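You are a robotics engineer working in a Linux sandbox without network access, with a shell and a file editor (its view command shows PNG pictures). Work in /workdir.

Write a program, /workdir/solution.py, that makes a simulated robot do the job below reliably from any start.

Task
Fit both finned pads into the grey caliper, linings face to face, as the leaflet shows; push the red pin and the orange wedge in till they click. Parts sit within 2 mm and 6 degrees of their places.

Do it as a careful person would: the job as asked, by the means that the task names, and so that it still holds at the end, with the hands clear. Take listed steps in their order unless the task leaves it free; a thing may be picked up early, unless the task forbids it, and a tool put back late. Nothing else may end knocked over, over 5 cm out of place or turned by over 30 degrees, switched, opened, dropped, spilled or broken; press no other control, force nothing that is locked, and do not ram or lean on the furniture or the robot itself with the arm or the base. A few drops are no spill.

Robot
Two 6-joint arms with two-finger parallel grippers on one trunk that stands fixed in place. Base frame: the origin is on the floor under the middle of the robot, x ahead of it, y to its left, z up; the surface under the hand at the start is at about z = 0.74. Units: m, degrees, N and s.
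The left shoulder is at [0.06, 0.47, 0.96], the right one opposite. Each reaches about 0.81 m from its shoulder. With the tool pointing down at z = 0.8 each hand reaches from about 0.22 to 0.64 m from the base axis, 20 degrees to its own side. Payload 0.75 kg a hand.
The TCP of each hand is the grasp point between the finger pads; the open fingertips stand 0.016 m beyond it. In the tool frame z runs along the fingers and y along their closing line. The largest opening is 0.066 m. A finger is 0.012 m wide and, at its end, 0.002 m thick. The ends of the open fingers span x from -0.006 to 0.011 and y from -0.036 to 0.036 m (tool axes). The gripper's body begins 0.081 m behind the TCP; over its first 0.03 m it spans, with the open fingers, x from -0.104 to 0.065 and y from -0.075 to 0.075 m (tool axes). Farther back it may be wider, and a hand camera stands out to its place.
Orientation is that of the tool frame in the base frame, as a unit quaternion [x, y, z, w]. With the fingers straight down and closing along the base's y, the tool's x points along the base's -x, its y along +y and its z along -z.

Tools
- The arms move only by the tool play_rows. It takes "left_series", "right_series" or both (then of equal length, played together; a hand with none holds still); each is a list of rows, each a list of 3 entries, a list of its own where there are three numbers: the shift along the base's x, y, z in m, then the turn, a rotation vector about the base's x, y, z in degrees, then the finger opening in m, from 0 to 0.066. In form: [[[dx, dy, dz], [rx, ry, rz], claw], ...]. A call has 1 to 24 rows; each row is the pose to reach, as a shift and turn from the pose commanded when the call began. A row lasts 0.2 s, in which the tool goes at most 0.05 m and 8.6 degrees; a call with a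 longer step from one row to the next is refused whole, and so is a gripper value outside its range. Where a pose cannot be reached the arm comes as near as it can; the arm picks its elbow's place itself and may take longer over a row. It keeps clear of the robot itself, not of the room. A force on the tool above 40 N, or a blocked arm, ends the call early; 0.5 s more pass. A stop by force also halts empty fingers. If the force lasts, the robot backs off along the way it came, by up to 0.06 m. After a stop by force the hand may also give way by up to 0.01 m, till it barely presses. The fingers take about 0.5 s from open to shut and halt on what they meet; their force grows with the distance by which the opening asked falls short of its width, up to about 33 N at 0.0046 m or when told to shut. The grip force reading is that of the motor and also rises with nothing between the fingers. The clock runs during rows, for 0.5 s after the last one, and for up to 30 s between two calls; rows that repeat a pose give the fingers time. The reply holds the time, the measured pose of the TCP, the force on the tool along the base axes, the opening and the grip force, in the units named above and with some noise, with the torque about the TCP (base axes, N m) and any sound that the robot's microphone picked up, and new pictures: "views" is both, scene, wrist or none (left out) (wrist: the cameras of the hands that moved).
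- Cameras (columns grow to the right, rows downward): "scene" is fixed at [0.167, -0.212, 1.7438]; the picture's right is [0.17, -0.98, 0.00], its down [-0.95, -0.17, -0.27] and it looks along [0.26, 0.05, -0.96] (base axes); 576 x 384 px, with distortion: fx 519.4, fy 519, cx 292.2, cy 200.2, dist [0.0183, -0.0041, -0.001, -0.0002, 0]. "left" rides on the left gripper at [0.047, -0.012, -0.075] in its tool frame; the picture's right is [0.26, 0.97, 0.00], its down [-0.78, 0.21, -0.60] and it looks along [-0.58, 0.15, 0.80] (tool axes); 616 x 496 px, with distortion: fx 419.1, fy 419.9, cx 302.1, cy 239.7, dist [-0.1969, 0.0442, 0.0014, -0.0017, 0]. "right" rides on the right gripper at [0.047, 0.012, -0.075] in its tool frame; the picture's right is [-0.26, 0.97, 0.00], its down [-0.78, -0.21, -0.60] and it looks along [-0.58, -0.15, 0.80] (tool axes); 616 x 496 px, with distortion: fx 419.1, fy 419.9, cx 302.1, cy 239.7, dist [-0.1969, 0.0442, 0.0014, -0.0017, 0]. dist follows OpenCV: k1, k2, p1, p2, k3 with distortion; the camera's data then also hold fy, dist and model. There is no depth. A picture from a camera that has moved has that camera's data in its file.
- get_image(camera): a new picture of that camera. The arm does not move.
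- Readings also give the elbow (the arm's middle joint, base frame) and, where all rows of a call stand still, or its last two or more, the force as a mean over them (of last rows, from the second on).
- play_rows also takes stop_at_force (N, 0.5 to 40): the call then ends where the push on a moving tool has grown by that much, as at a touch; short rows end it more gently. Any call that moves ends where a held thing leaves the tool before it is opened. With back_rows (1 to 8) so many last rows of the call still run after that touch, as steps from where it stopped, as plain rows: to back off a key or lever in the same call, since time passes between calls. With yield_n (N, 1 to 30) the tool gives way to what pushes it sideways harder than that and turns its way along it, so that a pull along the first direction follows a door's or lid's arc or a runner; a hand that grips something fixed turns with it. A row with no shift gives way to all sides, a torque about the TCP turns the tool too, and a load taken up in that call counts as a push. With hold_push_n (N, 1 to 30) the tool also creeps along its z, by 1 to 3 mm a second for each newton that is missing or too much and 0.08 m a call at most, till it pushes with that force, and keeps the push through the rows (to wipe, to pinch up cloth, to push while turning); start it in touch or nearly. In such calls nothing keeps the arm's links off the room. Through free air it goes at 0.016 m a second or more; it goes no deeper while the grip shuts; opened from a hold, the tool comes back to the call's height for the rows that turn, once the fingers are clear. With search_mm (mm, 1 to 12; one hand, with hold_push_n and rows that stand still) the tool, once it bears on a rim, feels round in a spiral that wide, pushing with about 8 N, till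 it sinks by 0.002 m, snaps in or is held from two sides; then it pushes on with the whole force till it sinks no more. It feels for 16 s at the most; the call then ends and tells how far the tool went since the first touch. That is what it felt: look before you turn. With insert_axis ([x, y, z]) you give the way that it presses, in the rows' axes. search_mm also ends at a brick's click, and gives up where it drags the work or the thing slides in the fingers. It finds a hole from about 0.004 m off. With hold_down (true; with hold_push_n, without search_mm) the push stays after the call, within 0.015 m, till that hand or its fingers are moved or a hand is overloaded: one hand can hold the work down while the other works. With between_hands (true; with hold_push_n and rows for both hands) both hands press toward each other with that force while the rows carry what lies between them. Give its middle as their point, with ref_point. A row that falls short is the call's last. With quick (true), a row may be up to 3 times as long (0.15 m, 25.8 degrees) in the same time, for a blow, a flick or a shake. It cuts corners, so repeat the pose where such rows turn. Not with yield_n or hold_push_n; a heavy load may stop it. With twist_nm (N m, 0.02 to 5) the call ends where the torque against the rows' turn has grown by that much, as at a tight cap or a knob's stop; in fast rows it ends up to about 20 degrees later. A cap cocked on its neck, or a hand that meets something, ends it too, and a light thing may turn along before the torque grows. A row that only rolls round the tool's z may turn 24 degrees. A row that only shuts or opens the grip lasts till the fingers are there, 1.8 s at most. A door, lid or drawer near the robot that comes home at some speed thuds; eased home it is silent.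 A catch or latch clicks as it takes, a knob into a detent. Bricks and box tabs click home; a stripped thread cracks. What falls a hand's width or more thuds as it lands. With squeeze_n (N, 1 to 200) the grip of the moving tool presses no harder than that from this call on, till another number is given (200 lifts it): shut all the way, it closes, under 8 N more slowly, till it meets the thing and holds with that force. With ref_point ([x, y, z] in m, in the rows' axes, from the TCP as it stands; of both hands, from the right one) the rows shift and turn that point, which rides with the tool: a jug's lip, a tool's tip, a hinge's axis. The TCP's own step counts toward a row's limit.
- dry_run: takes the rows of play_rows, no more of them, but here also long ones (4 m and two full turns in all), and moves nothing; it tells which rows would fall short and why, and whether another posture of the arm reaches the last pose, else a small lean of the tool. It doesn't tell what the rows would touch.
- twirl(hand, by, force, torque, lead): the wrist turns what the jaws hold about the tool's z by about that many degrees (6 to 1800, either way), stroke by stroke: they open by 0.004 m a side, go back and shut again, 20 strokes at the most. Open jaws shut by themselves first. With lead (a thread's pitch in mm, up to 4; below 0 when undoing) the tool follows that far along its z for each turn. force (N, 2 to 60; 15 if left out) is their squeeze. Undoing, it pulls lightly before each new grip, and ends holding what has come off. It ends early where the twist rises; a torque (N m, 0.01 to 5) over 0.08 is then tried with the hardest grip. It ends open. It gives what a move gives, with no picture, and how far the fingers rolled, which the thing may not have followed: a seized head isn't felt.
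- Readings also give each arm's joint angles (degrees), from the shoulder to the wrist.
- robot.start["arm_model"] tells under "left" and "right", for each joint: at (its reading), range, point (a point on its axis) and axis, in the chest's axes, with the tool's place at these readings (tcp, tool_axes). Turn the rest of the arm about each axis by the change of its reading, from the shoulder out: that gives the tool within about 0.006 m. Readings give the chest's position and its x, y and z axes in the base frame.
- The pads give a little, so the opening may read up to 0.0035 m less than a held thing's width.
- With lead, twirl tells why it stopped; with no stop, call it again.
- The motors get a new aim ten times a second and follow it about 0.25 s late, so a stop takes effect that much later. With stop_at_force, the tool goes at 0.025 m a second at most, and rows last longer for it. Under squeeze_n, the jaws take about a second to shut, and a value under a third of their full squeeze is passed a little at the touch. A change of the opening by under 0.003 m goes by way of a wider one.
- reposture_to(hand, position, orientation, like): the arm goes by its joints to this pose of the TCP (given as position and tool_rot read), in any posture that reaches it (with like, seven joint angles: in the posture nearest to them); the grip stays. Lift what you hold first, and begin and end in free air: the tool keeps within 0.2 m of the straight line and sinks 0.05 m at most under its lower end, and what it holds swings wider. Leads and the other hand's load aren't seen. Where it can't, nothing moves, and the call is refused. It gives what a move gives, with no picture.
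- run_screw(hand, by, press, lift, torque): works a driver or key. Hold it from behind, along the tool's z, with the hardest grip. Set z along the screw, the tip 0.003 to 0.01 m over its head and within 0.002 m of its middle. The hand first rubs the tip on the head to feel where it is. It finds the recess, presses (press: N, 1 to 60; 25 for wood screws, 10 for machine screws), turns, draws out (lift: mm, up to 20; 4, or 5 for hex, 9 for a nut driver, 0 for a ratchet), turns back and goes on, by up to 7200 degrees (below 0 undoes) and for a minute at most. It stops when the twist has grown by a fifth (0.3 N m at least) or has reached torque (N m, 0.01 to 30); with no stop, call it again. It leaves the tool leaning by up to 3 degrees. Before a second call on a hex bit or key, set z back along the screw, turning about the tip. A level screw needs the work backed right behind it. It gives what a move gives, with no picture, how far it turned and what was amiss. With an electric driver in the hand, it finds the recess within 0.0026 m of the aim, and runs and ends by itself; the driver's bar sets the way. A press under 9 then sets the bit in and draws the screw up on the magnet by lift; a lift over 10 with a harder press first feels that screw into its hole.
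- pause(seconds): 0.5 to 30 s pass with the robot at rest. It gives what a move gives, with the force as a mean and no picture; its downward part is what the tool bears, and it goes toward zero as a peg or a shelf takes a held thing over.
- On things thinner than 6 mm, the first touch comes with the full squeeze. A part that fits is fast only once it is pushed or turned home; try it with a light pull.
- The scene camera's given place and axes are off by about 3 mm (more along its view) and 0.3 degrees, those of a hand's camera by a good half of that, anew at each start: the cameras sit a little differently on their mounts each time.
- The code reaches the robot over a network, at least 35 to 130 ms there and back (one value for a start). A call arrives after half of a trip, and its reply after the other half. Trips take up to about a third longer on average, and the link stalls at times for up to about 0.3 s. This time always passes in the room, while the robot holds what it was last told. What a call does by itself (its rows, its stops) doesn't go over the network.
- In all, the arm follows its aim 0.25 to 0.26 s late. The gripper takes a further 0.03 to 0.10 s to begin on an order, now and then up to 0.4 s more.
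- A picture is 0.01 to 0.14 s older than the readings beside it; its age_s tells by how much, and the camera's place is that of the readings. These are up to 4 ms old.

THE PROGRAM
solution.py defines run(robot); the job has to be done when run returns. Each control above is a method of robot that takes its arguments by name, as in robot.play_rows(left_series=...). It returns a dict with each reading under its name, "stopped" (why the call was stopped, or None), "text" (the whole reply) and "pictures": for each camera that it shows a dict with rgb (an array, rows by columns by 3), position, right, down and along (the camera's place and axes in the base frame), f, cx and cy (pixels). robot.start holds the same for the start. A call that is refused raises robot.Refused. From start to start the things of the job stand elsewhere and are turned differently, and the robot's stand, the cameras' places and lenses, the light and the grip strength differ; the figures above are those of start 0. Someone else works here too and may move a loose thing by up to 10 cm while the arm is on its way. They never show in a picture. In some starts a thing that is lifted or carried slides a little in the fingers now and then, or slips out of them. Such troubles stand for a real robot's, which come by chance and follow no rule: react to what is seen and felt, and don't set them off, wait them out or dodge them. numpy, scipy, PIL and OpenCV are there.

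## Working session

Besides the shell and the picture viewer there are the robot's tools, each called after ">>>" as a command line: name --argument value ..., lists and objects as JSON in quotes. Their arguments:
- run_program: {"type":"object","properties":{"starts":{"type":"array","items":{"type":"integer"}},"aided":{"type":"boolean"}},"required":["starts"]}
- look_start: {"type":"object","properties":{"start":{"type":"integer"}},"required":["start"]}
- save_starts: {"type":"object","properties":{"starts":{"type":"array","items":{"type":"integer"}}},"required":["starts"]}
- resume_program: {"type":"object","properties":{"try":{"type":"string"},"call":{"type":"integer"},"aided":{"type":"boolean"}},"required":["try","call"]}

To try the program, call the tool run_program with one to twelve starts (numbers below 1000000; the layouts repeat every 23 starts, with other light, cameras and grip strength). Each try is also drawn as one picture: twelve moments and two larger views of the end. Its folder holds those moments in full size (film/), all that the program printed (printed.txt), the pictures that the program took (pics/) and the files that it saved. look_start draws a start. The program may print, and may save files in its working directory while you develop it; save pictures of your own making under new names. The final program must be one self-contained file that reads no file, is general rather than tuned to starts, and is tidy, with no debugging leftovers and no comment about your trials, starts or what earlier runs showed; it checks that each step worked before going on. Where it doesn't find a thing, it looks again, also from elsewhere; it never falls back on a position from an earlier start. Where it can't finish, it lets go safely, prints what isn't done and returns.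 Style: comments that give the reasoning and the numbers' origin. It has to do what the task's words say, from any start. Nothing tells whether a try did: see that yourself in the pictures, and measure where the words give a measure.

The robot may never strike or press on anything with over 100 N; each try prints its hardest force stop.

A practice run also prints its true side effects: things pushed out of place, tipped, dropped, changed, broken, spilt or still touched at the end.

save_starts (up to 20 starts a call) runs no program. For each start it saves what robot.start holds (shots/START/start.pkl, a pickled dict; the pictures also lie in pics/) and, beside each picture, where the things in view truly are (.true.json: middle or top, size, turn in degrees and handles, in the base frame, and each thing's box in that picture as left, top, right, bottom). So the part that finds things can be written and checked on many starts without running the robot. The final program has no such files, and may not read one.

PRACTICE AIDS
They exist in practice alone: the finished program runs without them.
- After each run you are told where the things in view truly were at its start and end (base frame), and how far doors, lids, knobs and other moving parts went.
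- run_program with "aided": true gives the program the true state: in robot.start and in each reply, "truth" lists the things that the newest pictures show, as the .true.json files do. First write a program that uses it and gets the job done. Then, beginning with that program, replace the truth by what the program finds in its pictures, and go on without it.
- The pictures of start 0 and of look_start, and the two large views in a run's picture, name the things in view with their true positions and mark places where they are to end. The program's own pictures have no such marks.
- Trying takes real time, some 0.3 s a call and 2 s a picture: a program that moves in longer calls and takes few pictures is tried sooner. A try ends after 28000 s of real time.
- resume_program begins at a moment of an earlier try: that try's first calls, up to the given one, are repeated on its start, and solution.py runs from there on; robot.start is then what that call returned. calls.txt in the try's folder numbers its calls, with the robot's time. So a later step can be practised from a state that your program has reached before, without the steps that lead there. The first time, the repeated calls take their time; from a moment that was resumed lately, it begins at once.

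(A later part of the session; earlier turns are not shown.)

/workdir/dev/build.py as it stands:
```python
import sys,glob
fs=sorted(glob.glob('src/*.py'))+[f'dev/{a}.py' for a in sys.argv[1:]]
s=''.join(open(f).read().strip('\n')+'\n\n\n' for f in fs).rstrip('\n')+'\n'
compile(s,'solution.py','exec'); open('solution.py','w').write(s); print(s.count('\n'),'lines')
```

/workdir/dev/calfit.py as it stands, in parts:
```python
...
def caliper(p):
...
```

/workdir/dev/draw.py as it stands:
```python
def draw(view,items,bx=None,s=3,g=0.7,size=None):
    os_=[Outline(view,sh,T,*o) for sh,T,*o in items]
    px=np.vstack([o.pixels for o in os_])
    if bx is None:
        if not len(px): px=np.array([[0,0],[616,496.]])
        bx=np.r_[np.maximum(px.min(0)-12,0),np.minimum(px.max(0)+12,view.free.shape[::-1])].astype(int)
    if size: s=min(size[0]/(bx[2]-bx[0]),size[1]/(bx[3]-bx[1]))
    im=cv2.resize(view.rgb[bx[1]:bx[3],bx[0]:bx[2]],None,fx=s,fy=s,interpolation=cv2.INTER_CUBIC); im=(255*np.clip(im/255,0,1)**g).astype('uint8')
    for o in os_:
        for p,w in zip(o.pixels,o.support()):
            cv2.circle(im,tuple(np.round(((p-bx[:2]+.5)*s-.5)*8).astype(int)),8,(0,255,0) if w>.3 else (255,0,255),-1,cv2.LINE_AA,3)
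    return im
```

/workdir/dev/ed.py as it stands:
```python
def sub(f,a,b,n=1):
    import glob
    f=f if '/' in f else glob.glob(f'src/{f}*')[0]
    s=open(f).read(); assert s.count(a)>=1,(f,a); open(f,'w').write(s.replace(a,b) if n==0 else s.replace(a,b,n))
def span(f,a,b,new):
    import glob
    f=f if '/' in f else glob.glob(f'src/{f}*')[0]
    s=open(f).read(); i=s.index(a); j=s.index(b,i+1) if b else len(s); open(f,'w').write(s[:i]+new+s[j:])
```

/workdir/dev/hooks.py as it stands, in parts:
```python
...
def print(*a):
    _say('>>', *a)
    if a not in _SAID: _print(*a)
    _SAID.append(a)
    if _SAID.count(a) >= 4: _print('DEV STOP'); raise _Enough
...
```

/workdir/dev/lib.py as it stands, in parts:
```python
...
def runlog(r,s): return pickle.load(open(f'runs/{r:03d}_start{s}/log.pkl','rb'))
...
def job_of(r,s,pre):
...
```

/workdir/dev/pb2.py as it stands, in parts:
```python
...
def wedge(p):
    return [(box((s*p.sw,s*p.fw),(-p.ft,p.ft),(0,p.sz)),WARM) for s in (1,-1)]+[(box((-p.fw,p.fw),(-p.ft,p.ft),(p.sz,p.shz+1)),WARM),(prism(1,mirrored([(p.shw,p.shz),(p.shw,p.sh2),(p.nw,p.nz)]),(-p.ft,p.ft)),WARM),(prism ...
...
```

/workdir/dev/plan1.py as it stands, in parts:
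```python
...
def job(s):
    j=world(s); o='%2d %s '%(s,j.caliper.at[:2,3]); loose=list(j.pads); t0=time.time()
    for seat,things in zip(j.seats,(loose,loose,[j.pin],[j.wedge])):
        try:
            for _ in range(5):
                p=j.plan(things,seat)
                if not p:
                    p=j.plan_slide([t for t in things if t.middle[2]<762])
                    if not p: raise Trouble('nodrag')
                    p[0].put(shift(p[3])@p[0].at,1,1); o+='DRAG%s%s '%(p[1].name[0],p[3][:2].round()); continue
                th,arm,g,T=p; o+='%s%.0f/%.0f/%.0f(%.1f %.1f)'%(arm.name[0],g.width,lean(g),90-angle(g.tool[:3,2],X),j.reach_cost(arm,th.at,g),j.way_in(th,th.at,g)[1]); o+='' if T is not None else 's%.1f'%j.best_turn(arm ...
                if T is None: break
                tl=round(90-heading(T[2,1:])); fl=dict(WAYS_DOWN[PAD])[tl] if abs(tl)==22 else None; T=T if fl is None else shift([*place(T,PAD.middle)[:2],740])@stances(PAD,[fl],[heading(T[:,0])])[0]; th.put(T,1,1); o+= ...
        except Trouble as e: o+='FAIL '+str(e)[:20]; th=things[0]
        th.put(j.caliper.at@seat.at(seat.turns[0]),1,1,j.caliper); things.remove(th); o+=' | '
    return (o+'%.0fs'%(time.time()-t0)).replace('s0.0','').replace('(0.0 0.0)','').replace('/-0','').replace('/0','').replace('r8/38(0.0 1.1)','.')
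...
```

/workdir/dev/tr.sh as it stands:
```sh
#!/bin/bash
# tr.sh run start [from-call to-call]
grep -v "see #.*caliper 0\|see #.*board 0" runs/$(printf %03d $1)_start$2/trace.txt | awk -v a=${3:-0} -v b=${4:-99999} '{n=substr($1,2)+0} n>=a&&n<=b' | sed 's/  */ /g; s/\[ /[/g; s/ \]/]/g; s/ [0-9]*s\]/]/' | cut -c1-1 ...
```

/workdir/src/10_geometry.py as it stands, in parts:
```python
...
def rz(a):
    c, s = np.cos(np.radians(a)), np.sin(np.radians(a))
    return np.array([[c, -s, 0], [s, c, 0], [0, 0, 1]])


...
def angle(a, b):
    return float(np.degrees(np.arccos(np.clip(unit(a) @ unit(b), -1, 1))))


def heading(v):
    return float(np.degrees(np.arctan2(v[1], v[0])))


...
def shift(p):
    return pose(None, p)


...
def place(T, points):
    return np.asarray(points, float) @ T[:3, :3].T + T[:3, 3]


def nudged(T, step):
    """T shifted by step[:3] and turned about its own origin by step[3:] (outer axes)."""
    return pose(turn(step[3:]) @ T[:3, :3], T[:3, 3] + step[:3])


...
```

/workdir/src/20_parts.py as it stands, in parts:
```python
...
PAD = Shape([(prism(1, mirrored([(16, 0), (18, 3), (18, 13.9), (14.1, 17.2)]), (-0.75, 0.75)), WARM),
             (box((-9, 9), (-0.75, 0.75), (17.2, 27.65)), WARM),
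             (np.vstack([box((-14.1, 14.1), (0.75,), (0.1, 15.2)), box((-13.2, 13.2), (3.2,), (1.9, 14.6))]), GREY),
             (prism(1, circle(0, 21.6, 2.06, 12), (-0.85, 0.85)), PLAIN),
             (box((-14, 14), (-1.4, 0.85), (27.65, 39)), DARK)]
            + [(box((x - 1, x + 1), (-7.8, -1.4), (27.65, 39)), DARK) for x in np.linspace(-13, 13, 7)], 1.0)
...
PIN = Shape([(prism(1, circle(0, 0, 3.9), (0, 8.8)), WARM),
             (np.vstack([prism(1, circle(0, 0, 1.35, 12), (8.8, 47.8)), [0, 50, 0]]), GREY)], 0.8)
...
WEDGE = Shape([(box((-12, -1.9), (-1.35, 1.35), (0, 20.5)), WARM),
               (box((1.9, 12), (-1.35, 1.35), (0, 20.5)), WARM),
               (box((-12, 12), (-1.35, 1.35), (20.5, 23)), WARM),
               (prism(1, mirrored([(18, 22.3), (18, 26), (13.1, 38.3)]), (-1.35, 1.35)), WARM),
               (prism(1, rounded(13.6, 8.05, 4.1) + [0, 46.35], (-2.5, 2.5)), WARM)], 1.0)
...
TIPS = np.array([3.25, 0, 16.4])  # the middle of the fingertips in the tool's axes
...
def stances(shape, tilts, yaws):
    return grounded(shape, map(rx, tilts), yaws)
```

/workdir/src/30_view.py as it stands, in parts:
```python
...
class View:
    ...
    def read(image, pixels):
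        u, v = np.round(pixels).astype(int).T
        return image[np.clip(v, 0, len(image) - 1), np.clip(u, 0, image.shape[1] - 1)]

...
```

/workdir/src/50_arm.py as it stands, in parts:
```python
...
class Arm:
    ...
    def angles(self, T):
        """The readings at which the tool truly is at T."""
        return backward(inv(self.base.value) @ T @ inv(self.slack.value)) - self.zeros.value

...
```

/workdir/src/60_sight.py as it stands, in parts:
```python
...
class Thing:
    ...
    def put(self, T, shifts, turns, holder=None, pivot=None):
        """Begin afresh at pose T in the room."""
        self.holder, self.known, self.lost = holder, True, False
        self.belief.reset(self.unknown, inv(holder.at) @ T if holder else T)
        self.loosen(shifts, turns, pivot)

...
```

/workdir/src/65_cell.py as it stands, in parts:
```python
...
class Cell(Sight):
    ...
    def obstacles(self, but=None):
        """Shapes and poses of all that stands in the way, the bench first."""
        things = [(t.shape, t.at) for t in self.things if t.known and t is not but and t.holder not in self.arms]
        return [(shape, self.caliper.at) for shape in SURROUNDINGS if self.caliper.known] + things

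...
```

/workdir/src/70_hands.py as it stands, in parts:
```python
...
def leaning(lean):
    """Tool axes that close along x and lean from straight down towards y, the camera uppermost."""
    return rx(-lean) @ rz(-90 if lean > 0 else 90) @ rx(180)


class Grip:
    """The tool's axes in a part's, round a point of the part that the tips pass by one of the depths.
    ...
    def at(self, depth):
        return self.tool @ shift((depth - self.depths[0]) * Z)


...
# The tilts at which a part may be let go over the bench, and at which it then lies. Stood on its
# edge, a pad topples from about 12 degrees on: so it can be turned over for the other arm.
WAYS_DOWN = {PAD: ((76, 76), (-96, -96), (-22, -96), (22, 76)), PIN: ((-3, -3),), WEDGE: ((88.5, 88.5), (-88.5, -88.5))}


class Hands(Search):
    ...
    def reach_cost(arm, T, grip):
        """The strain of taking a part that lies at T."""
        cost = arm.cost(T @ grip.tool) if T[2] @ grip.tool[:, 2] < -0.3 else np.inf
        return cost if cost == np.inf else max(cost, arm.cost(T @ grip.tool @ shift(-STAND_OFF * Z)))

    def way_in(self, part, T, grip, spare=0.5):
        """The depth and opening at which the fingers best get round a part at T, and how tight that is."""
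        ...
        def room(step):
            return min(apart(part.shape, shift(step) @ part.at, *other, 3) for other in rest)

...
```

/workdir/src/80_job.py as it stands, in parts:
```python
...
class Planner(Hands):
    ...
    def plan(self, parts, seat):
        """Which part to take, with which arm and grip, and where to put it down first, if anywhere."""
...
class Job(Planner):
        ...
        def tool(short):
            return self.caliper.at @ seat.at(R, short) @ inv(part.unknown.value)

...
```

```bash
cd /workdir && bash dev/tr.sh 42 206 133 175| grep -v "entered" | cut -c1-140; cat > /tmp/t.py <<'E'
exec(open('dev/lib.py').read())
L=runlog(42,206); last=None
for n,(name,k,d) in enumerate(L['log']):
    tr=d.get('truth')
    if d.get('pictures') and tr:
        ths=tr if isinstance(tr,list) else tr.get('things',[])
        w=[(t['centre'],t.get('yaw')) for t in ths if 'wedge' in t['name']]
        if w and w!=last: print(n,w); last=w
for e in L['extra']['travels']:
    if e['n'] in (34,74,86,96,133) or 133<e['n']<160:
        j=job_of(42,206,e['pre']); a=j.arms[e['arm']]; T=a.tool(e['goal']); print(e['n'],a.name,'wedge',j.wedge.middle,'tips',place(T,TIPS),'z',T[:3,2],'x',T[:3,0], 'cal', j.caliper.at[:3,3])
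E
python3 /tmp/t.py
```

```text
[133] see #40 r wedge 0.52 n295 [-0.6 -0.3 1.1 0.8 -4.8 0.3]
[133] see #41 r wedge 0.53 n321 [0.6 -0. -0.8 -0.6 4.8 -0.]
[133] NO PLAN
[133] slide 
[136] push [-0.1 1.2 -3.9] 3N miss [-0.3 -1.9 0.3] F [-0.1, -0.4, 11.8] w 0.0 q2 58
[137] push [0.3 -30.1 -0.3] 3N miss [-0.9 1.5 0.6] F [5.8, 20.6, -5.7] w 0.0 q2 70
[138] grip 9 tips [0.0, 0.0] -> [0.1, 0.1] w 8.1
[139] inspect wedge
[144] see #42 r wedge 0.53 n268 [-0.8 1.1 0.5 0. -2.7 -0.5]
[144] see #43 l wedge 0.55 n317 [0.1 -0.3 0.7 -0.4 2.2 0.2]
[144] NO PLAN
[144] slide 
[149] push [-1.1 -0.8 -3.6] 3N miss [1. 0.4 -2.2] F [4.0, 11.8, 5.5] w 0.0 q2 58
[150] push [-23.6 -23. 2.2] 3N miss [-0.7 -0.4 -2.] F [8.3, 19.9, -5.9] w 0.0 q2 71
[151] grip 9 tips [0.5, 0.2] -> [2.6, 0.8] w 8.1
[152] inspect wedge
[156] see #46 r wedge 0.50 n301 [0.2 0.7 1.3 2. 1. -0.1]
[156] see #47 r wedge 0.53 n305 [-0.2 -0.3 -1.5 -1.4 -1. -0.]
[156] NO PLAN
[156] slide 
[160] push [-0.2 0.6 -3.5] 3N miss [-0.2 -0.4 0.] F [-0.1, -0.8, 10.4] w 0.0 q2 69
[161] push [-8.1 31.3 -0.] 3N miss [1.2 -1.6 -0.] F [-7.7, -19.5, 8.7] w 0.0 q2 59
[162] !! ['heard: thud']
[162] grip 9 tips [-0.6, -0.3] -> [0.1, 2.0] w 8.1
[163] inspect wedge
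[168] >> Trouble: the wedge is not to be found.
[168] survey
4 [([0.432, 0.057, 0.742], -88.0)]
43 [([0.393, 0.046, 0.742], -17.0)]
83 [([0.288, 0.082, 0.742], -23.0)]
94 [([0.302, 0.057, 0.742], -2.0)]
109 [([0.302, 0.024, 0.742], 24.0)]
123 [([0.302, 0.024, 0.77], 30.0)]
131 [([0.296, 0.05, 0.742], 21.0)]
141 [([0.312, 0.017, 0.742], 74.0)]
154 [([0.301, -0.016, 0.742], 101.0)]
165 [([0.179, -0.057, 0.048], 85.0)]
34 left wedge [431.45  50.4  742.23] tips [454.63  44.19 770.23] z [ 0.25 -0.04 -0.97] x [-0.17 -0.98  0.  ] cal [500.02 123.53 739.9 ]
74 left wedge [394.01  36.52 742.29] tips [427.34  27.59 770.29] z [ 0.04 -0.26 -0.97] x [ 0.61  0.77 -0.18] cal [502.28 120.59 739.88]
86 left wedge [289.81  72.25 741.68] tips [282.69  98.84 769.68] z [-0.   -0.26 -0.97] x [-1.  0.  0.] cal [502.31 120.61 739.89]
96 right wedge [303.47  47.97 741.89] tips [309.76  71.43 769.89] z [ 0.2   0.16 -0.97] x [-0.97  0.14 -0.18] cal [502.27 120.56 739.86]
96 left wedge [303.47  47.97 741.89] tips [ 297.5   331.27 1013.59] z [-0.03 -0.02 -1.  ] x [-1.   -0.01  0.03] cal [502.27 120.56 739.86]
133 right wedge [297.21  40.77 742.04] tips [297.21  64.2  770.04] z [ 0.24  0.1  -0.97] x [-0.9  -0.36 -0.26] cal [502.34 120.55 739.89]
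139 right wedge [297.21  16.77 742.04] tips [298.81  15.14 831.2 ] z [-0.36  0.21 -0.91] x [-0.89  0.21  0.4 ] cal [502.34 120.55 739.89]
141 left wedge [297.21  16.77 742.04] tips [267.62  54.64 813.6 ] z [ 0.03 -0.26 -0.97] x [-0.67  0.71 -0.21] cal [502.34 120.55 739.89]
141 right wedge [297.21  16.77 742.04] tips [ 297.6  -349.61 1015.96] z [-0.01  0.01 -1.  ] x [-1.    0.01  0.01] cal [502.34 120.55 739.89]
144 right wedge [313.39   6.65 741.91] tips [338.8   32.06 769.91] z [ 0.26 -0.01 -0.97] x [0.71 0.68 0.18] cal [502.4  120.5  739.88]
144 left wedge [313.39   6.65 741.91] tips [ 297.38  331.22 1013.53] z [-0.03 -0.02 -1.  ] x [-1.   -0.01  0.03] cal [502.4  120.5  739.88]
152 right wedge [296.42 -10.32 741.91] tips [294.2  -10.89 831.07] z [ 0.36  0.21 -0.91] x [0.63 0.66 0.4 ] cal [502.4  120.5  739.88]
154 right wedge [296.42 -10.32 741.91] tips [297.04 -79.22 798.55] z [ 0.    0.46 -0.89] x [ 0.26 -0.86 -0.44] cal [502.39 120.5  739.88]
156 right wedge [303.57 -25.04 741.95] tips [312.58 -58.64 769.95] z [ 0.07 -0.25 -0.97] x [-0.87  0.46 -0.18] cal [502.37 120.46 739.81]
```

```bash
cd /workdir; time timeout 570 python3 dev/plan1.py; bash dev/tr.sh 36 190 185 240 | grep -v "entered\|push" | cut -c1-130
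```

```text
 0 [500. -70.] l28/60(0.3 2.8)s1.3 | r28/60/6(0.0 1.2) | . | r28/42 | 14s
 1 [450.  80.] l28/60 | r28/60(0.3 0.6) | . | r28/50 | 2s
 2 [450. -20.] l28/52(0.0 0.1) | r28/68/11(0.2 1.0) | r8/40/-12(0.0 1.0) | r28/42(0.2 0.0) | 2s
 3 [450. -70.] l28/68/11(0.0 1.1) | l40/76(0.0 0.3)>r28/60 | . | r28/42 | 10s
 4 [450.  30.] l28/68(0.1 0.0) | r28/86(0.0 2.1)>r28/52 | . | r28/34 | 13s
 5 [450. -70.] l28/60 | l28/96>r28/60 | . | r28/34(0.0 0.6) | 11s
 6 [450.  80.] l28/60 | l40/76(0.0 0.3)>r28/60 | . | r28/50>r28/58(0.0 1.5) | 15s
 7 [450. -70.] l28/52 | l28/76>r28/60 | . | r28/42 | 10s
 8 [450.  30.] l28/44 | r28/68(1.9 0.0) | r8/38(0.2 1.1) | r28/42 | 2s
 9 [450.  80.] l36/76(0.0 0.1)>l28/44 | r28/60/6(0.1 0.5) | r8/40/-12(0.0 1.0) | r28/50(1.4 0.0) | 12s
10 [ 500. -120.] r28/46(0.0 0.1)>FLIP>r28/76 | l28/116/8(1.3 3.7)>r28/60 | . | r28/42 | 8s
11 [500.  80.] l28/44 | r28/68s1.0 | r8/45(0.0 0.9)s0.1 | l28/27/6(0.0 0.5) | 1s
12 [450. -20.] l28/60(0.1 0.0) | l36/76>r28/60 | . | r28/42 | 8s
13 [500.  80.] l28/68(0.2 2.4) | l28/76>r28/68s1.0 | r8/40/-12(0.4 1.0)s0.3 | l28/30/16(2.4 0.0) | 6s
14 [450. -20.] l28/60 | l28/76>r28/60 | . | r28/26 | 9s
15 [450. -20.] r28/76>l28/44 | r28/106(0.1 0.0)>r28/60 | . | r28/42 | 15s
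16 [ 500. -120.] r28/46(0.6 0.0)>FLIP>r28/52(0.0 1.0) | r28/60/-6(0.0 3.8) | . | r28/42 | 12s
17 [450.  80.] l28/52(0.6 1.7) | r28/84 | . | r28/50 | 1s
18 [ 450. -120.] r28/76>l28/68 | r36/76(0.0 0.4)>r28/60 | . | r28/42 | 9s
19 [450.  80.] l28/68 | l40/76(0.0 0.3)>r28/60 | r8/47/-11(0.0 0.7) | r28/50(0.1 0.0) | 3s
20 [ 450. -120.] l28/68 | r28/60 | r8/31(0.0 1.2) | r28/26 | 1s
21 [450.  80.] l28/44 | r28/52 | r8/40/-12(0.2 1.0) | l28/28/11(0.1 0.0) | 1s
22 [500. 130.] l28/68(0.1 0.0) | l28/106/-8(0.0 1.8)>r28/46(0.2 0.3)>FLIP>l28/76(0.0 0.2) | r8/45(0.0 0.9)s1.0 | l28/26 | 4s
[190] see #98 l pin 0.59 n63 [-0. 0.4 0. -0.6 0. 0.3]
[190] see #99 r pin 0.32 n38 [0.1 0. -0. 0.1 0. 0.2]
[190] inspect wedge
[194] see #103 r wedge 0.54 n195 [0.3 0.3 0.1 0. -0.3 0.6]
[194] see #104 r wedge 0.46 n168 [-0.3 -0.2 0.3 -0.1 -0.1 -0.4]
[194] NO PLAN
[194] slide 
[194] >> Trouble: no hand can take the wedge as it lies.
[194] inspect wedge
[198] see #108 r wedge 0.45 n164 [0.1 -0. 0.6 0.1 -0.1 -0.5]
[198] see #109 r wedge 0.50 n182 [-0.1 -0. -0.4 -0.2 -0.1 0.2]
[198] NO PLAN
[198] slide 
[198] >> Trouble: no hand can take the wedge as it lies.
[198] inspect wedge
[203] see #112 r wedge 0.51 n183 [0.4 0.1 0.1 -0.1 0.2 0.7]
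[203] see #113 r wedge 0.45 n165 [-0.4 -0.1 0.1 -0.1 -0.5 -0.5]
[203] plan wedge [469. -80. 779.] right w28 lean 52 skew 15 relay 3s
[203] take wedge right 
[206] see #116 r wedge 0.52 n241 [0.2 0.2 0.1 0. 0.1 0.3]
[208] see #119 r wedge 0.54 n243 [-0.1 -0.3 0. 0.1 -0.1 -0.1]
[212] lay_down right 
[213] see #121 r wedge 0.53 n270 [-0.2 -0. 0.2 1.3 -0. 1.1]
[218] inspect wedge
[225] see #122 l wedge 0.57 n304 [0.9 -0.4 0.4 -0.5 1.5 0.4]
[225] see #123 r wedge 0.57 n262 [-0.4 0.2 0.6 0. -0.9 -0.1]
[225] plan wedge [317. -2. 741.] right w28 lean 74 skew -0 0s
[225] take wedge right 
[228] see #124 r wedge 0.48 n279 [-0.3 0.1 0.2 0.2 0.8 -0.5]
[230] see #125 r wedge 0.46 n275 [0.2 0.1 0.6 -0. 0.1 -0.1]
[236] insert right wedge
[237] see #126 r wedge 0.52 n190 [0.2 0.2 0.4 -0.1 0.7 -1.]
[240] see #128 r wedge 0.45 n192 [0.1 -0.2 -0. -0.3 0.1 0.7]
real	1m27.053s
user	2m48.496s
sys	0m0.184s
```

```bash
cd /workdir && cat > dev/t190.py <<'E'
exec(open('dev/lib.py').read())
L=runlog(36,190); w=[w for w in L['extra']['worlds'] if w['seat']==3][0]
j=job_of(36,190,w['pre']); part=j.wedge
print('wedge',part.at[:3,3],heading(part.at[:,0]),'cal',j.caliper.at[:3,3],'leaflet',j.leaflet.at[:3,3],heading(j.leaflet.at[:,0]),'pinboard',j.pin_board.at[:3,3],heading(j.pin_board.at[:,0]))
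names=['bench','nipple','neigh']+[t.name for t in j.things if t.known and t is not part]
for arm in j.arms:
  print(arm.name,arm.zeros.value)
  for lean in range(-80,81,10):
    for skew in (0,8,-8,15,-15,22,-22):
      for flip in (0,180):
        g=Grip((0,0,47),27.6,leaning(lean)@rz(flip),skew,(3,1,-.7),0); T=part.at@g.tool
        q,q2=arm.angles(T),arm.angles(T@shift(-40*Z))
        if q[2]>20 and abs(q[5])<175:
            rooms=[min(j.room(part.at@g.at(-.7)@shift(-b*Z),32.6,[o],9) for b in (0,22,40)) for o in j.obstacles(part)]
            print(lean,skew,flip,q.round(),round(q2[2]),'%.1f'%j.reach_cost(arm,part.at,g),[(n,round(r)) for n,r in zip(names,rooms) if r<1])
E
python3 dev/t190.py | awk 'NR<3 || $2==0 || $2==15 || $2==-15 || /^left/' | head -90
```

```text
wedge [469.18 -78.69 751.95] -3.3791285630574075 cal [456.35  77.79 739.55] leaflet [573.73 127.54 739.16] -6.176002684548306 pinboard [433.93 -76.83 739.96] -3.3564775792954573
right [-0.53 -0.12  0.18  0.9  -0.64 -1.13]
-80 0 0 [ 25.  56.  94. 110.  71.  29.] 99 inf [('bench', -25), ('neigh', -45)]
-80 0 180 [  25.   55.   94.  110.   71. -150.] 99 inf [('neigh', -45)]
-80 15 0 [23. 62. 78. 93. 79. 43.] 80 inf [('bench', -25), ('neigh', -45)]
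-80 15 180 [  30.   51.  106.  133.   67. -164.] 113 inf [('neigh', -33)]
-80 -15 0 [ 30.  52. 105. 132.  68.  15.] 112 inf [('bench', -25), ('neigh', -38)]
-80 -15 180 [  23.   61.   79.   93.   79. -137.] 81 inf [('neigh', -45)]
-70 0 0 [ 26.  50.  96. 104.  61.  35.] 101 inf [('bench', -18), ('neigh', -41)]
-70 0 180 [  26.   49.   96.  104.   60. -144.] 101 inf [('neigh', -37)]
-70 15 0 [23. 57. 80. 85. 72. 50.] 83 inf [('bench', -20), ('neigh', -43)]
-70 15 180 [  31.   46.  107.  129.   55. -162.] 115 inf [('neigh', -11)]
-70 -15 0 [ 31.  47. 107. 129.  56.  17.] 114 inf [('bench', -21), ('neigh', -21)]
-70 -15 180 [  24.   56.   80.   85.   71. -129.] 83 inf [('neigh', -37)]
-60 0 0 [27. 46. 96. 95. 52. 44.] 101 0.0 [('neigh', -40)]
-60 0 180 [  28.   45.   96.   94.   51. -134.] 101 0.0 [('neigh', -19)]
-60 15 0 [25. 53. 80. 76. 66. 60.] 83 0.0 [('neigh', -44)]
-60 15 180 [  33.   41.  107.  123.   42. -157.] 114 0.7 [('neigh', -6)]
-60 -15 0 [ 32.  42. 107. 123.  43.  22.] 114 0.7 [('neigh', -21)]
-60 -15 180 [  25.   52.   80.   76.   65. -119.] 83 0.0 [('neigh', -21)]
-50 0 0 [29. 42. 94. 81. 44. 59.] 99 0.0 [('neigh', -33)]
-50 0 180 [  30.   42.   94.   80.   43. -120.] 99 0.0 [('neigh', -1)]
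-50 15 0 [27. 50. 79. 65. 62. 73.] 81 0.0 [('neigh', -33)]
-50 15 180 [  35.   37.  105.  112.   30. -147.] 112 0.0 [('neigh', 0)]
-50 -15 0 [ 34.  38. 105. 112.  31.  32.] 113 0.0 [('neigh', -14)]
-50 -15 180 [  27.   50.   78.   65.   61. -106.] 80 0.0 [('neigh', -1)]
-40 0 0 [32. 41. 91. 62. 40. 78.] 95 0.0 [('neigh', -19)]
-40 0 180 [  33.   40.   90.   61.   40. -100.] 94 0.0 []
-40 15 0 [29. 49. 75. 53. 61. 87.] 77 0.0 [('neigh', -19)]
-40 15 180 [  37.   36.  101.   85.   20. -121.] 108 0.2 []
-40 -15 0 [ 37.  36. 102.  88.  21.  55.] 109 0.2 [('neigh', -14)]
-40 -15 180 [ 29.  49.  74.  52.  61. -92.] 76 0.0 []
-30 0 0 [35. 40. 86. 41. 41. 99.] 89 0.0 []
-30 0 180 [ 35.  40.  85.  40.  41. -79.] 88 0.0 []
-30 15 0 [ 31.  49.  69.  40.  63. 101.] 70 0.0 [('neigh', -5)]
-30 15 180 [ 40.  35.  96.  40.  19. -77.] 102 0.4 []
-30 -15 0 [39. 35. 97. 43. 19. 99.] 103 0.4 []
-30 -15 180 [ 32.  49.  68.  40.  63. -78.] 69 0.0 []
-20 0 0 [ 38.  42.  79.  23.  47. 117.] 81 0.0 []
-20 0 180 [ 38.  42.  77.  22.  48. -62.] 79 0.0 []
-20 15 0 [ 34.  51.  62.  29.  69. 114.] 61 0.0 []
-20 15 180 [ 43.  37.  90.   8.  27. -47.] 94 0.0 []
-20 -15 0 [ 42.  36.  91.  10.  27. 131.] 95 0.0 []
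-20 -15 180 [ 35.  52.  60.  28.  70. -65.] 59 0.0 []
-10 0 0 [ 41.  45.  70.  10.  57. 129.] 71 0.0 []
-10 0 180 [ 41.  46.  68.  10.  58. -50.] 69 0.0 []
-10 15 0 [ 37.  55.  51.  19.  78. 124.] 48 1.1 []
-10 15 180 [ 46.  39.  82.  -6.  40. -35.] 84 0.0 []
-10 -15 0 [ 45.  39.  83.  -5.  39. 144.] 86 0.0 []
-10 -15 180 [ 38.  56.  49.  19.  79. -55.] 45 1.7 []
0 0 0 [ 43.  50.  59.   1.  69. 136.] 57 0.0 []
0 0 180 [ 44.  51.  57.   1.  70. -43.] 55 0.1 []
0 15 0 [ 40.  63.  35.  11.  92. 132.] 22 inf []
0 15 180 [ 48.  44.  72. -14.  53. -31.] 73 0.0 []
0 -15 0 [ 48.  43.  74. -13.  52. 149.] 75 0.0 []
0 -15 180 [ 40.  65.  30.  11.  94. -47.] 11 inf []
10 0 0 [ 46.  59.  40.  -6.  86. -39.] 34 5.9 []
10 0 180 [ 46.  58.  44.  -6.  84. 141.] 38 3.9 []
10 15 0 [ 51.  50.  60. -19.  67. -29.] 60 0.0 []
10 -15 180 [ 50.  49.  63. -19.  66. 150.] 62 0.0 []
20 15 0 [ 53.  58.  46. -23.  82. -31.] 41 2.8 []
20 -15 180 [ 52.  56.  49. -23.  81. 149.] 45 1.7 []
30 -15 180 [ 54.  69.  27. -28.  98. 144.] 11 inf []
left [ 0.37  0.05  0.15 -2.3  -2.47  3.9 ]
20 15 0 [ -54.   71.   21.    4.   68. -147.] 36 inf []
30 15 0 [ -52.   60.   46.   -6.   47. -142.] 56 1.5 [('caliper', -7), ('pad', -8), ('pin', -2)]
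30 -15 180 [-53.  61.  43.  -5.  49.  37.] 53 2.3 []
40 0 0 [ -46.   66.   35.  -30.   59. -123.] 46 inf [('nipple', -10), ('caliper', -21), ('pad', -25), ('pad', -16), ('pin', -14)]
40 0 180 [-46.  67.  32. -29.  60.  55.] 44 inf []
40 15 0 [ -50.   55.   58.  -23.   33. -128.] 68 0.0 [('nipple', 1), ('caliper', -23), ('pad', -30), ('pad', -17), ('pin', -19)]
40 -15 180 [-50.  56.  56. -21.  34.  50.] 66 0.0 []
50 0 0 [ -44.   62.   48.  -48.   50. -106.] 58 1.1 [('nipple', -31), ('caliper', -31), ('pad', -28), ('pad', -25), ('pin', -16)]
50 0 180 [-44.  63.  46. -46.  50.  72.] 56 1.5 [('caliper', -5), ('pad', -7), ('pin', -11)]
50 15 0 [ -48.   54.   66.  -53.   26. -100.] 76 0.0 [('caliper', -32), ('pad', -29), ('pad', -28), ('pin', -23)]
50 -15 180 [-48.  54.  65. -50.  26.  77.] 75 0.0 [('caliper', -5), ('pad', -8), ('pin', -11)]
60 0 0 [-42.  62.  55. -67.  47. -87.] 65 0.1 [('nipple', -32), ('caliper', -32), ('pad', -28), ('pad', -28), ('pin', -15)]
60 0 180 [-42.  62.  54. -66.  47.  91.] 64 0.2 [('nipple', -11), ('caliper', -22), ('pad', -22), ('pad', -14), ('pin', -14)]
60 15 0 [-46.  55.  71. -89.  27. -66.] 82 0.0 [('nipple', 0), ('caliper', -32), ('pad', -28), ('pad', -32), ('pin', -17)]
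60 -15 180 [-47.  55.  70. -87.  27. 111.] 81 0.0 [('caliper', -22), ('pad', -22), ('pad', -13), ('pin', -19)]
70 0 0 [-41.  64.  58. -85.  50. -71.] 68 0.2 [('bench', -3), ('nipple', -23), ('caliper', -32), ('pad', -28), ('pad', -27), ('pin', -24)]
70 0 180 [-41.  63.  58. -84.  50. 108.] 68 0.1 [('nipple', -21), ('caliper', -22), ('pad', -26), ('pad', -21), ('pin', -21)]
70 15 0 [ -45.   57.   73. -112.   36.  -45.] 85 0.0 [('bench', -7), ('nipple', -13), ('caliper', -32), ('pad', -27), ('pad', -28), ('pin', -24)]
70 -15 180 [ -45.   57.   73. -111.   35.  133.] 84 0.0 [('nipple', -11), ('caliper', -21), ('pad', -25), ('pad', -21), ('pin', -21)]
80 0 0 [-40.  68.  58. -99.  56. -59.] 68 inf [('bench', -25), ('nipple', -29), ('caliper', -29), ('pad', -27), ('pad', -29), ('pin', -25)]
80 0 180 [-40.  67.  58. -98.  56. 121.] 68 inf [('nipple', -29), ('caliper', -29), ('pad', -29), ('pad', -29), ('pin', -25)]
80 15 0 [ -44.   61.   73. -125.   46.  -36.] 85 inf [('bench', -25), ('nipple', -14), ('caliper', -29), ('pad', -25), ('pad', -28), ('pin', -25)]
80 -15 180 [ -44.   60.   74. -124.   45.  143.] 85 inf [('nipple', -14), ('caliper', -29), ('pad', -28), ('pad', -28), ('pin', -25)]
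```

```bash
cd /workdir && cat > /tmp/e4.py <<'E'
exec(open('dev/ed.py').read())
sub('70','''# edge, a pad topples from about 12 degrees on: so it can be turned over for the other arm.
WAYS_DOWN = {PAD: ((76, 76), (-96, -96), (-22, -96), (22, 76)), PIN: ((-3, -3),), WEDGE: ((88.5, 88.5), (-88.5, -88.5))}
''','''# edge, a pad topples from about 12 degrees on: so it can be turned over for the other arm. The
# wedge is left to topple from halfway where the hand's body would meet the bench before it lay flat.
WAYS_DOWN = {PAD: ((76, 76), (-96, -96), (-22, -96), (22, 76)),
             PIN: ((-3, -3),),
             WEDGE: ((88.5, 88.5), (-88.5, -88.5), (50, 88.5), (-50, -88.5))}
''')
E
python3 /tmp/e4.py; cat > dev/t190b.py <<'E'
exec(open('dev/lib.py').read())
L=runlog(36,190)
for w in [w for w in L['extra']['worlds'] if w['seat']==3][:3]:
    j=job_of(36,190,w['pre']); t=time.time(); p=j.plan([j.wedge],j.seats[3]); g=p[2]
    print(p[1].name,'lean %.0f skew %.0f'%(angle(g.tool[:3,2],-Z),90-angle(g.tool[:3,2],X)),p[3][:3,3],angle(p[3][:3,2],Z),j.way_in(j.wedge,j.wedge.at,g),time.time()-t)
E
python3 dev/t190b.py; cat dev/plan3.py
```

```text
right lean 0 skew 0 [284.23  19.58 741.03] 50.0 ([3, 38.6], 0.0) 5.647321701049805
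right lean 0 skew 0 [284.21  19.58 741.03] 50.0 ([3, 38.6], 0.0) 5.6130547523498535
right lean 0 skew 0 [284.2   19.58 741.03] 50.0 ([3, 38.6], 0.0) 6.560413599014282
import plan1
from plan1 import *
CAL=[world(s).caliper.at for s in range(23)]
def world(s):
    d=np.random.default_rng(s); U=d.uniform; j=Job(R); C=CAL[d.integers(23)]; j.caliper.put(C,1,1)
    j.leaflet.put(C@pose(rz(U(-12,12)),[U(78,130),U(-110,110),0]),1,1)
    def drop(t,f,g):
        while 1:
            T=C@f()
            if min(apart(t.shape,T,*o,30) for o in j.obstacles(t)[1:])>g and place(inv(C)@T,t.shape.corners)[:,0].min()>-240: return t.put(T,1,1)
    drop(j.pad_board,lambda:pose(rz(U(-35,35)),[U(-160,-10),U(40,200),0]) if U()<.4 else shift([-50,135,0]),10)
    drop(j.pin_board,lambda:pose(rz(U(-38,38)),[U(-160,15),U(-195,-50),0]),10)
    j.pin.put(j.pin_board.at@shift([-35,-21.3,26]),1,1); j.wedge.put(j.pin_board.at@shift([35,0,12]),1,1)
    for p in j.pads: drop(p,lambda:shift([U(-190,80),U(-240,240),0])@stances(PAD,[76],[U(0,360)])[0],.5)
    return j
plan1.world=world
if __name__=='__main__':
    import multiprocessing as mp
    a=[int(a) for a in sys.argv[1:]]
    for r in mp.Pool(2).imap(job,range(*a) if os.environ.get('RANGE') else a): print(r,flush=True)
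```

```bash
cd /workdir && python3 - <<'E'
s=open('dev/plan1.py').read()
s=s.replace("fl=dict(WAYS_DOWN[PAD])[tl] if abs(tl)==22 else None; T=T if fl is None else shift([*place(T,PAD.middle)[:2],740])@stances(PAD,","fl=dict(WAYS_DOWN[th.shape])[tl] if abs(tl) in (22,50) else None; T=T if fl is None else shift([*place(T,th.shape.middle)[:2],740])@stances(th.shape,")
open('dev/plan1.py','w').write(s)
E
cat > dev/plan5.py <<'E'
# the 23 layouts with random arm errors
import plan1
from plan1 import *
w0=plan1.world
def world(s):
    j=w0(s%23); d=np.random.default_rng(s)
    for a in j.arms: a.zeros.value=d.normal(0,[.4,.2,.25,2.2,1.7,2.5]); a.base.value=shift(d.normal(0,[6,4,1]))@a.base.value
    j.leaflet.put(nudged(j.leaflet.at,d.normal(0,[4,10,0,0,0,1])),1,1)
    for p in j.pads: p.put(nudged(p.at,d.normal(0,[1,1,.2,0,0,1])),1,1)
    return j
plan1.world=world
if __name__=='__main__':
    import multiprocessing as mp
    for r in mp.Pool(2).imap(job,range(*map(int,sys.argv[1:]))): print(r,flush=True)
E
time timeout 575 python3 dev/plan5.py 0 115 > /tmp/p5.txt; wc -l /tmp/p5.txt; grep "FAIL\|DRAG" /tmp/p5.txt; echo; awk -F'|' '$4~/>/' /tmp/p5.txt
```

```text
115 /tmp/p5.txt
10 [ 500. -120.] r28/46>FLIP>r28/76 | DRAGr[-107.    0.] r28/60(0.0 0.4) | . | r28/42 | 8s
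33 [ 500. -120.] r28/46(0.0 0.1)>FLIP>r28/76 | DRAGr[-107.    0.] r28/60(0.0 0.1) | . | r28/42 | 12s
102 [ 500. -120.] r28/46(0.0 0.2)>FLIP>r28/76 | DRAGr[-107.    0.] r28/60(0.0 0.2) | . | r28/42 | 9s

 6 [450.  80.] l28/60 | l40/76(0.0 0.3)>r28/60 | . | r28/50>r28/58(0.0 1.5) | 14s
29 [450.  80.] l28/52 | l40/76(0.0 0.6)>r28/60 | . | r28/50>r28/58(0.0 1.5) | 18s
52 [450.  80.] l28/60 | l40/76(0.0 0.3)>r28/60 | . | r28/50>r28/58(0.0 1.5) | 17s
75 [450.  80.] l28/52 | l40/76(0.0 0.3)>r28/60 | . | r28/50>r28/58(0.0 1.5) | 18s
98 [450.  80.] l28/60 | l40/76(0.0 0.3)>r28/60 | . | r28/50>r28/58(0.0 1.5) | 16s
real	6m51.879s
user	13m33.532s
sys	0m0.210s
```

```bash
cd /workdir && echo "WAYS_DOWN[WEDGE] = WAYS_DOWN[WEDGE][2:]" > dev/ttop.py && python3 dev/build.py hooks ttop
```

```text
2142 lines
```

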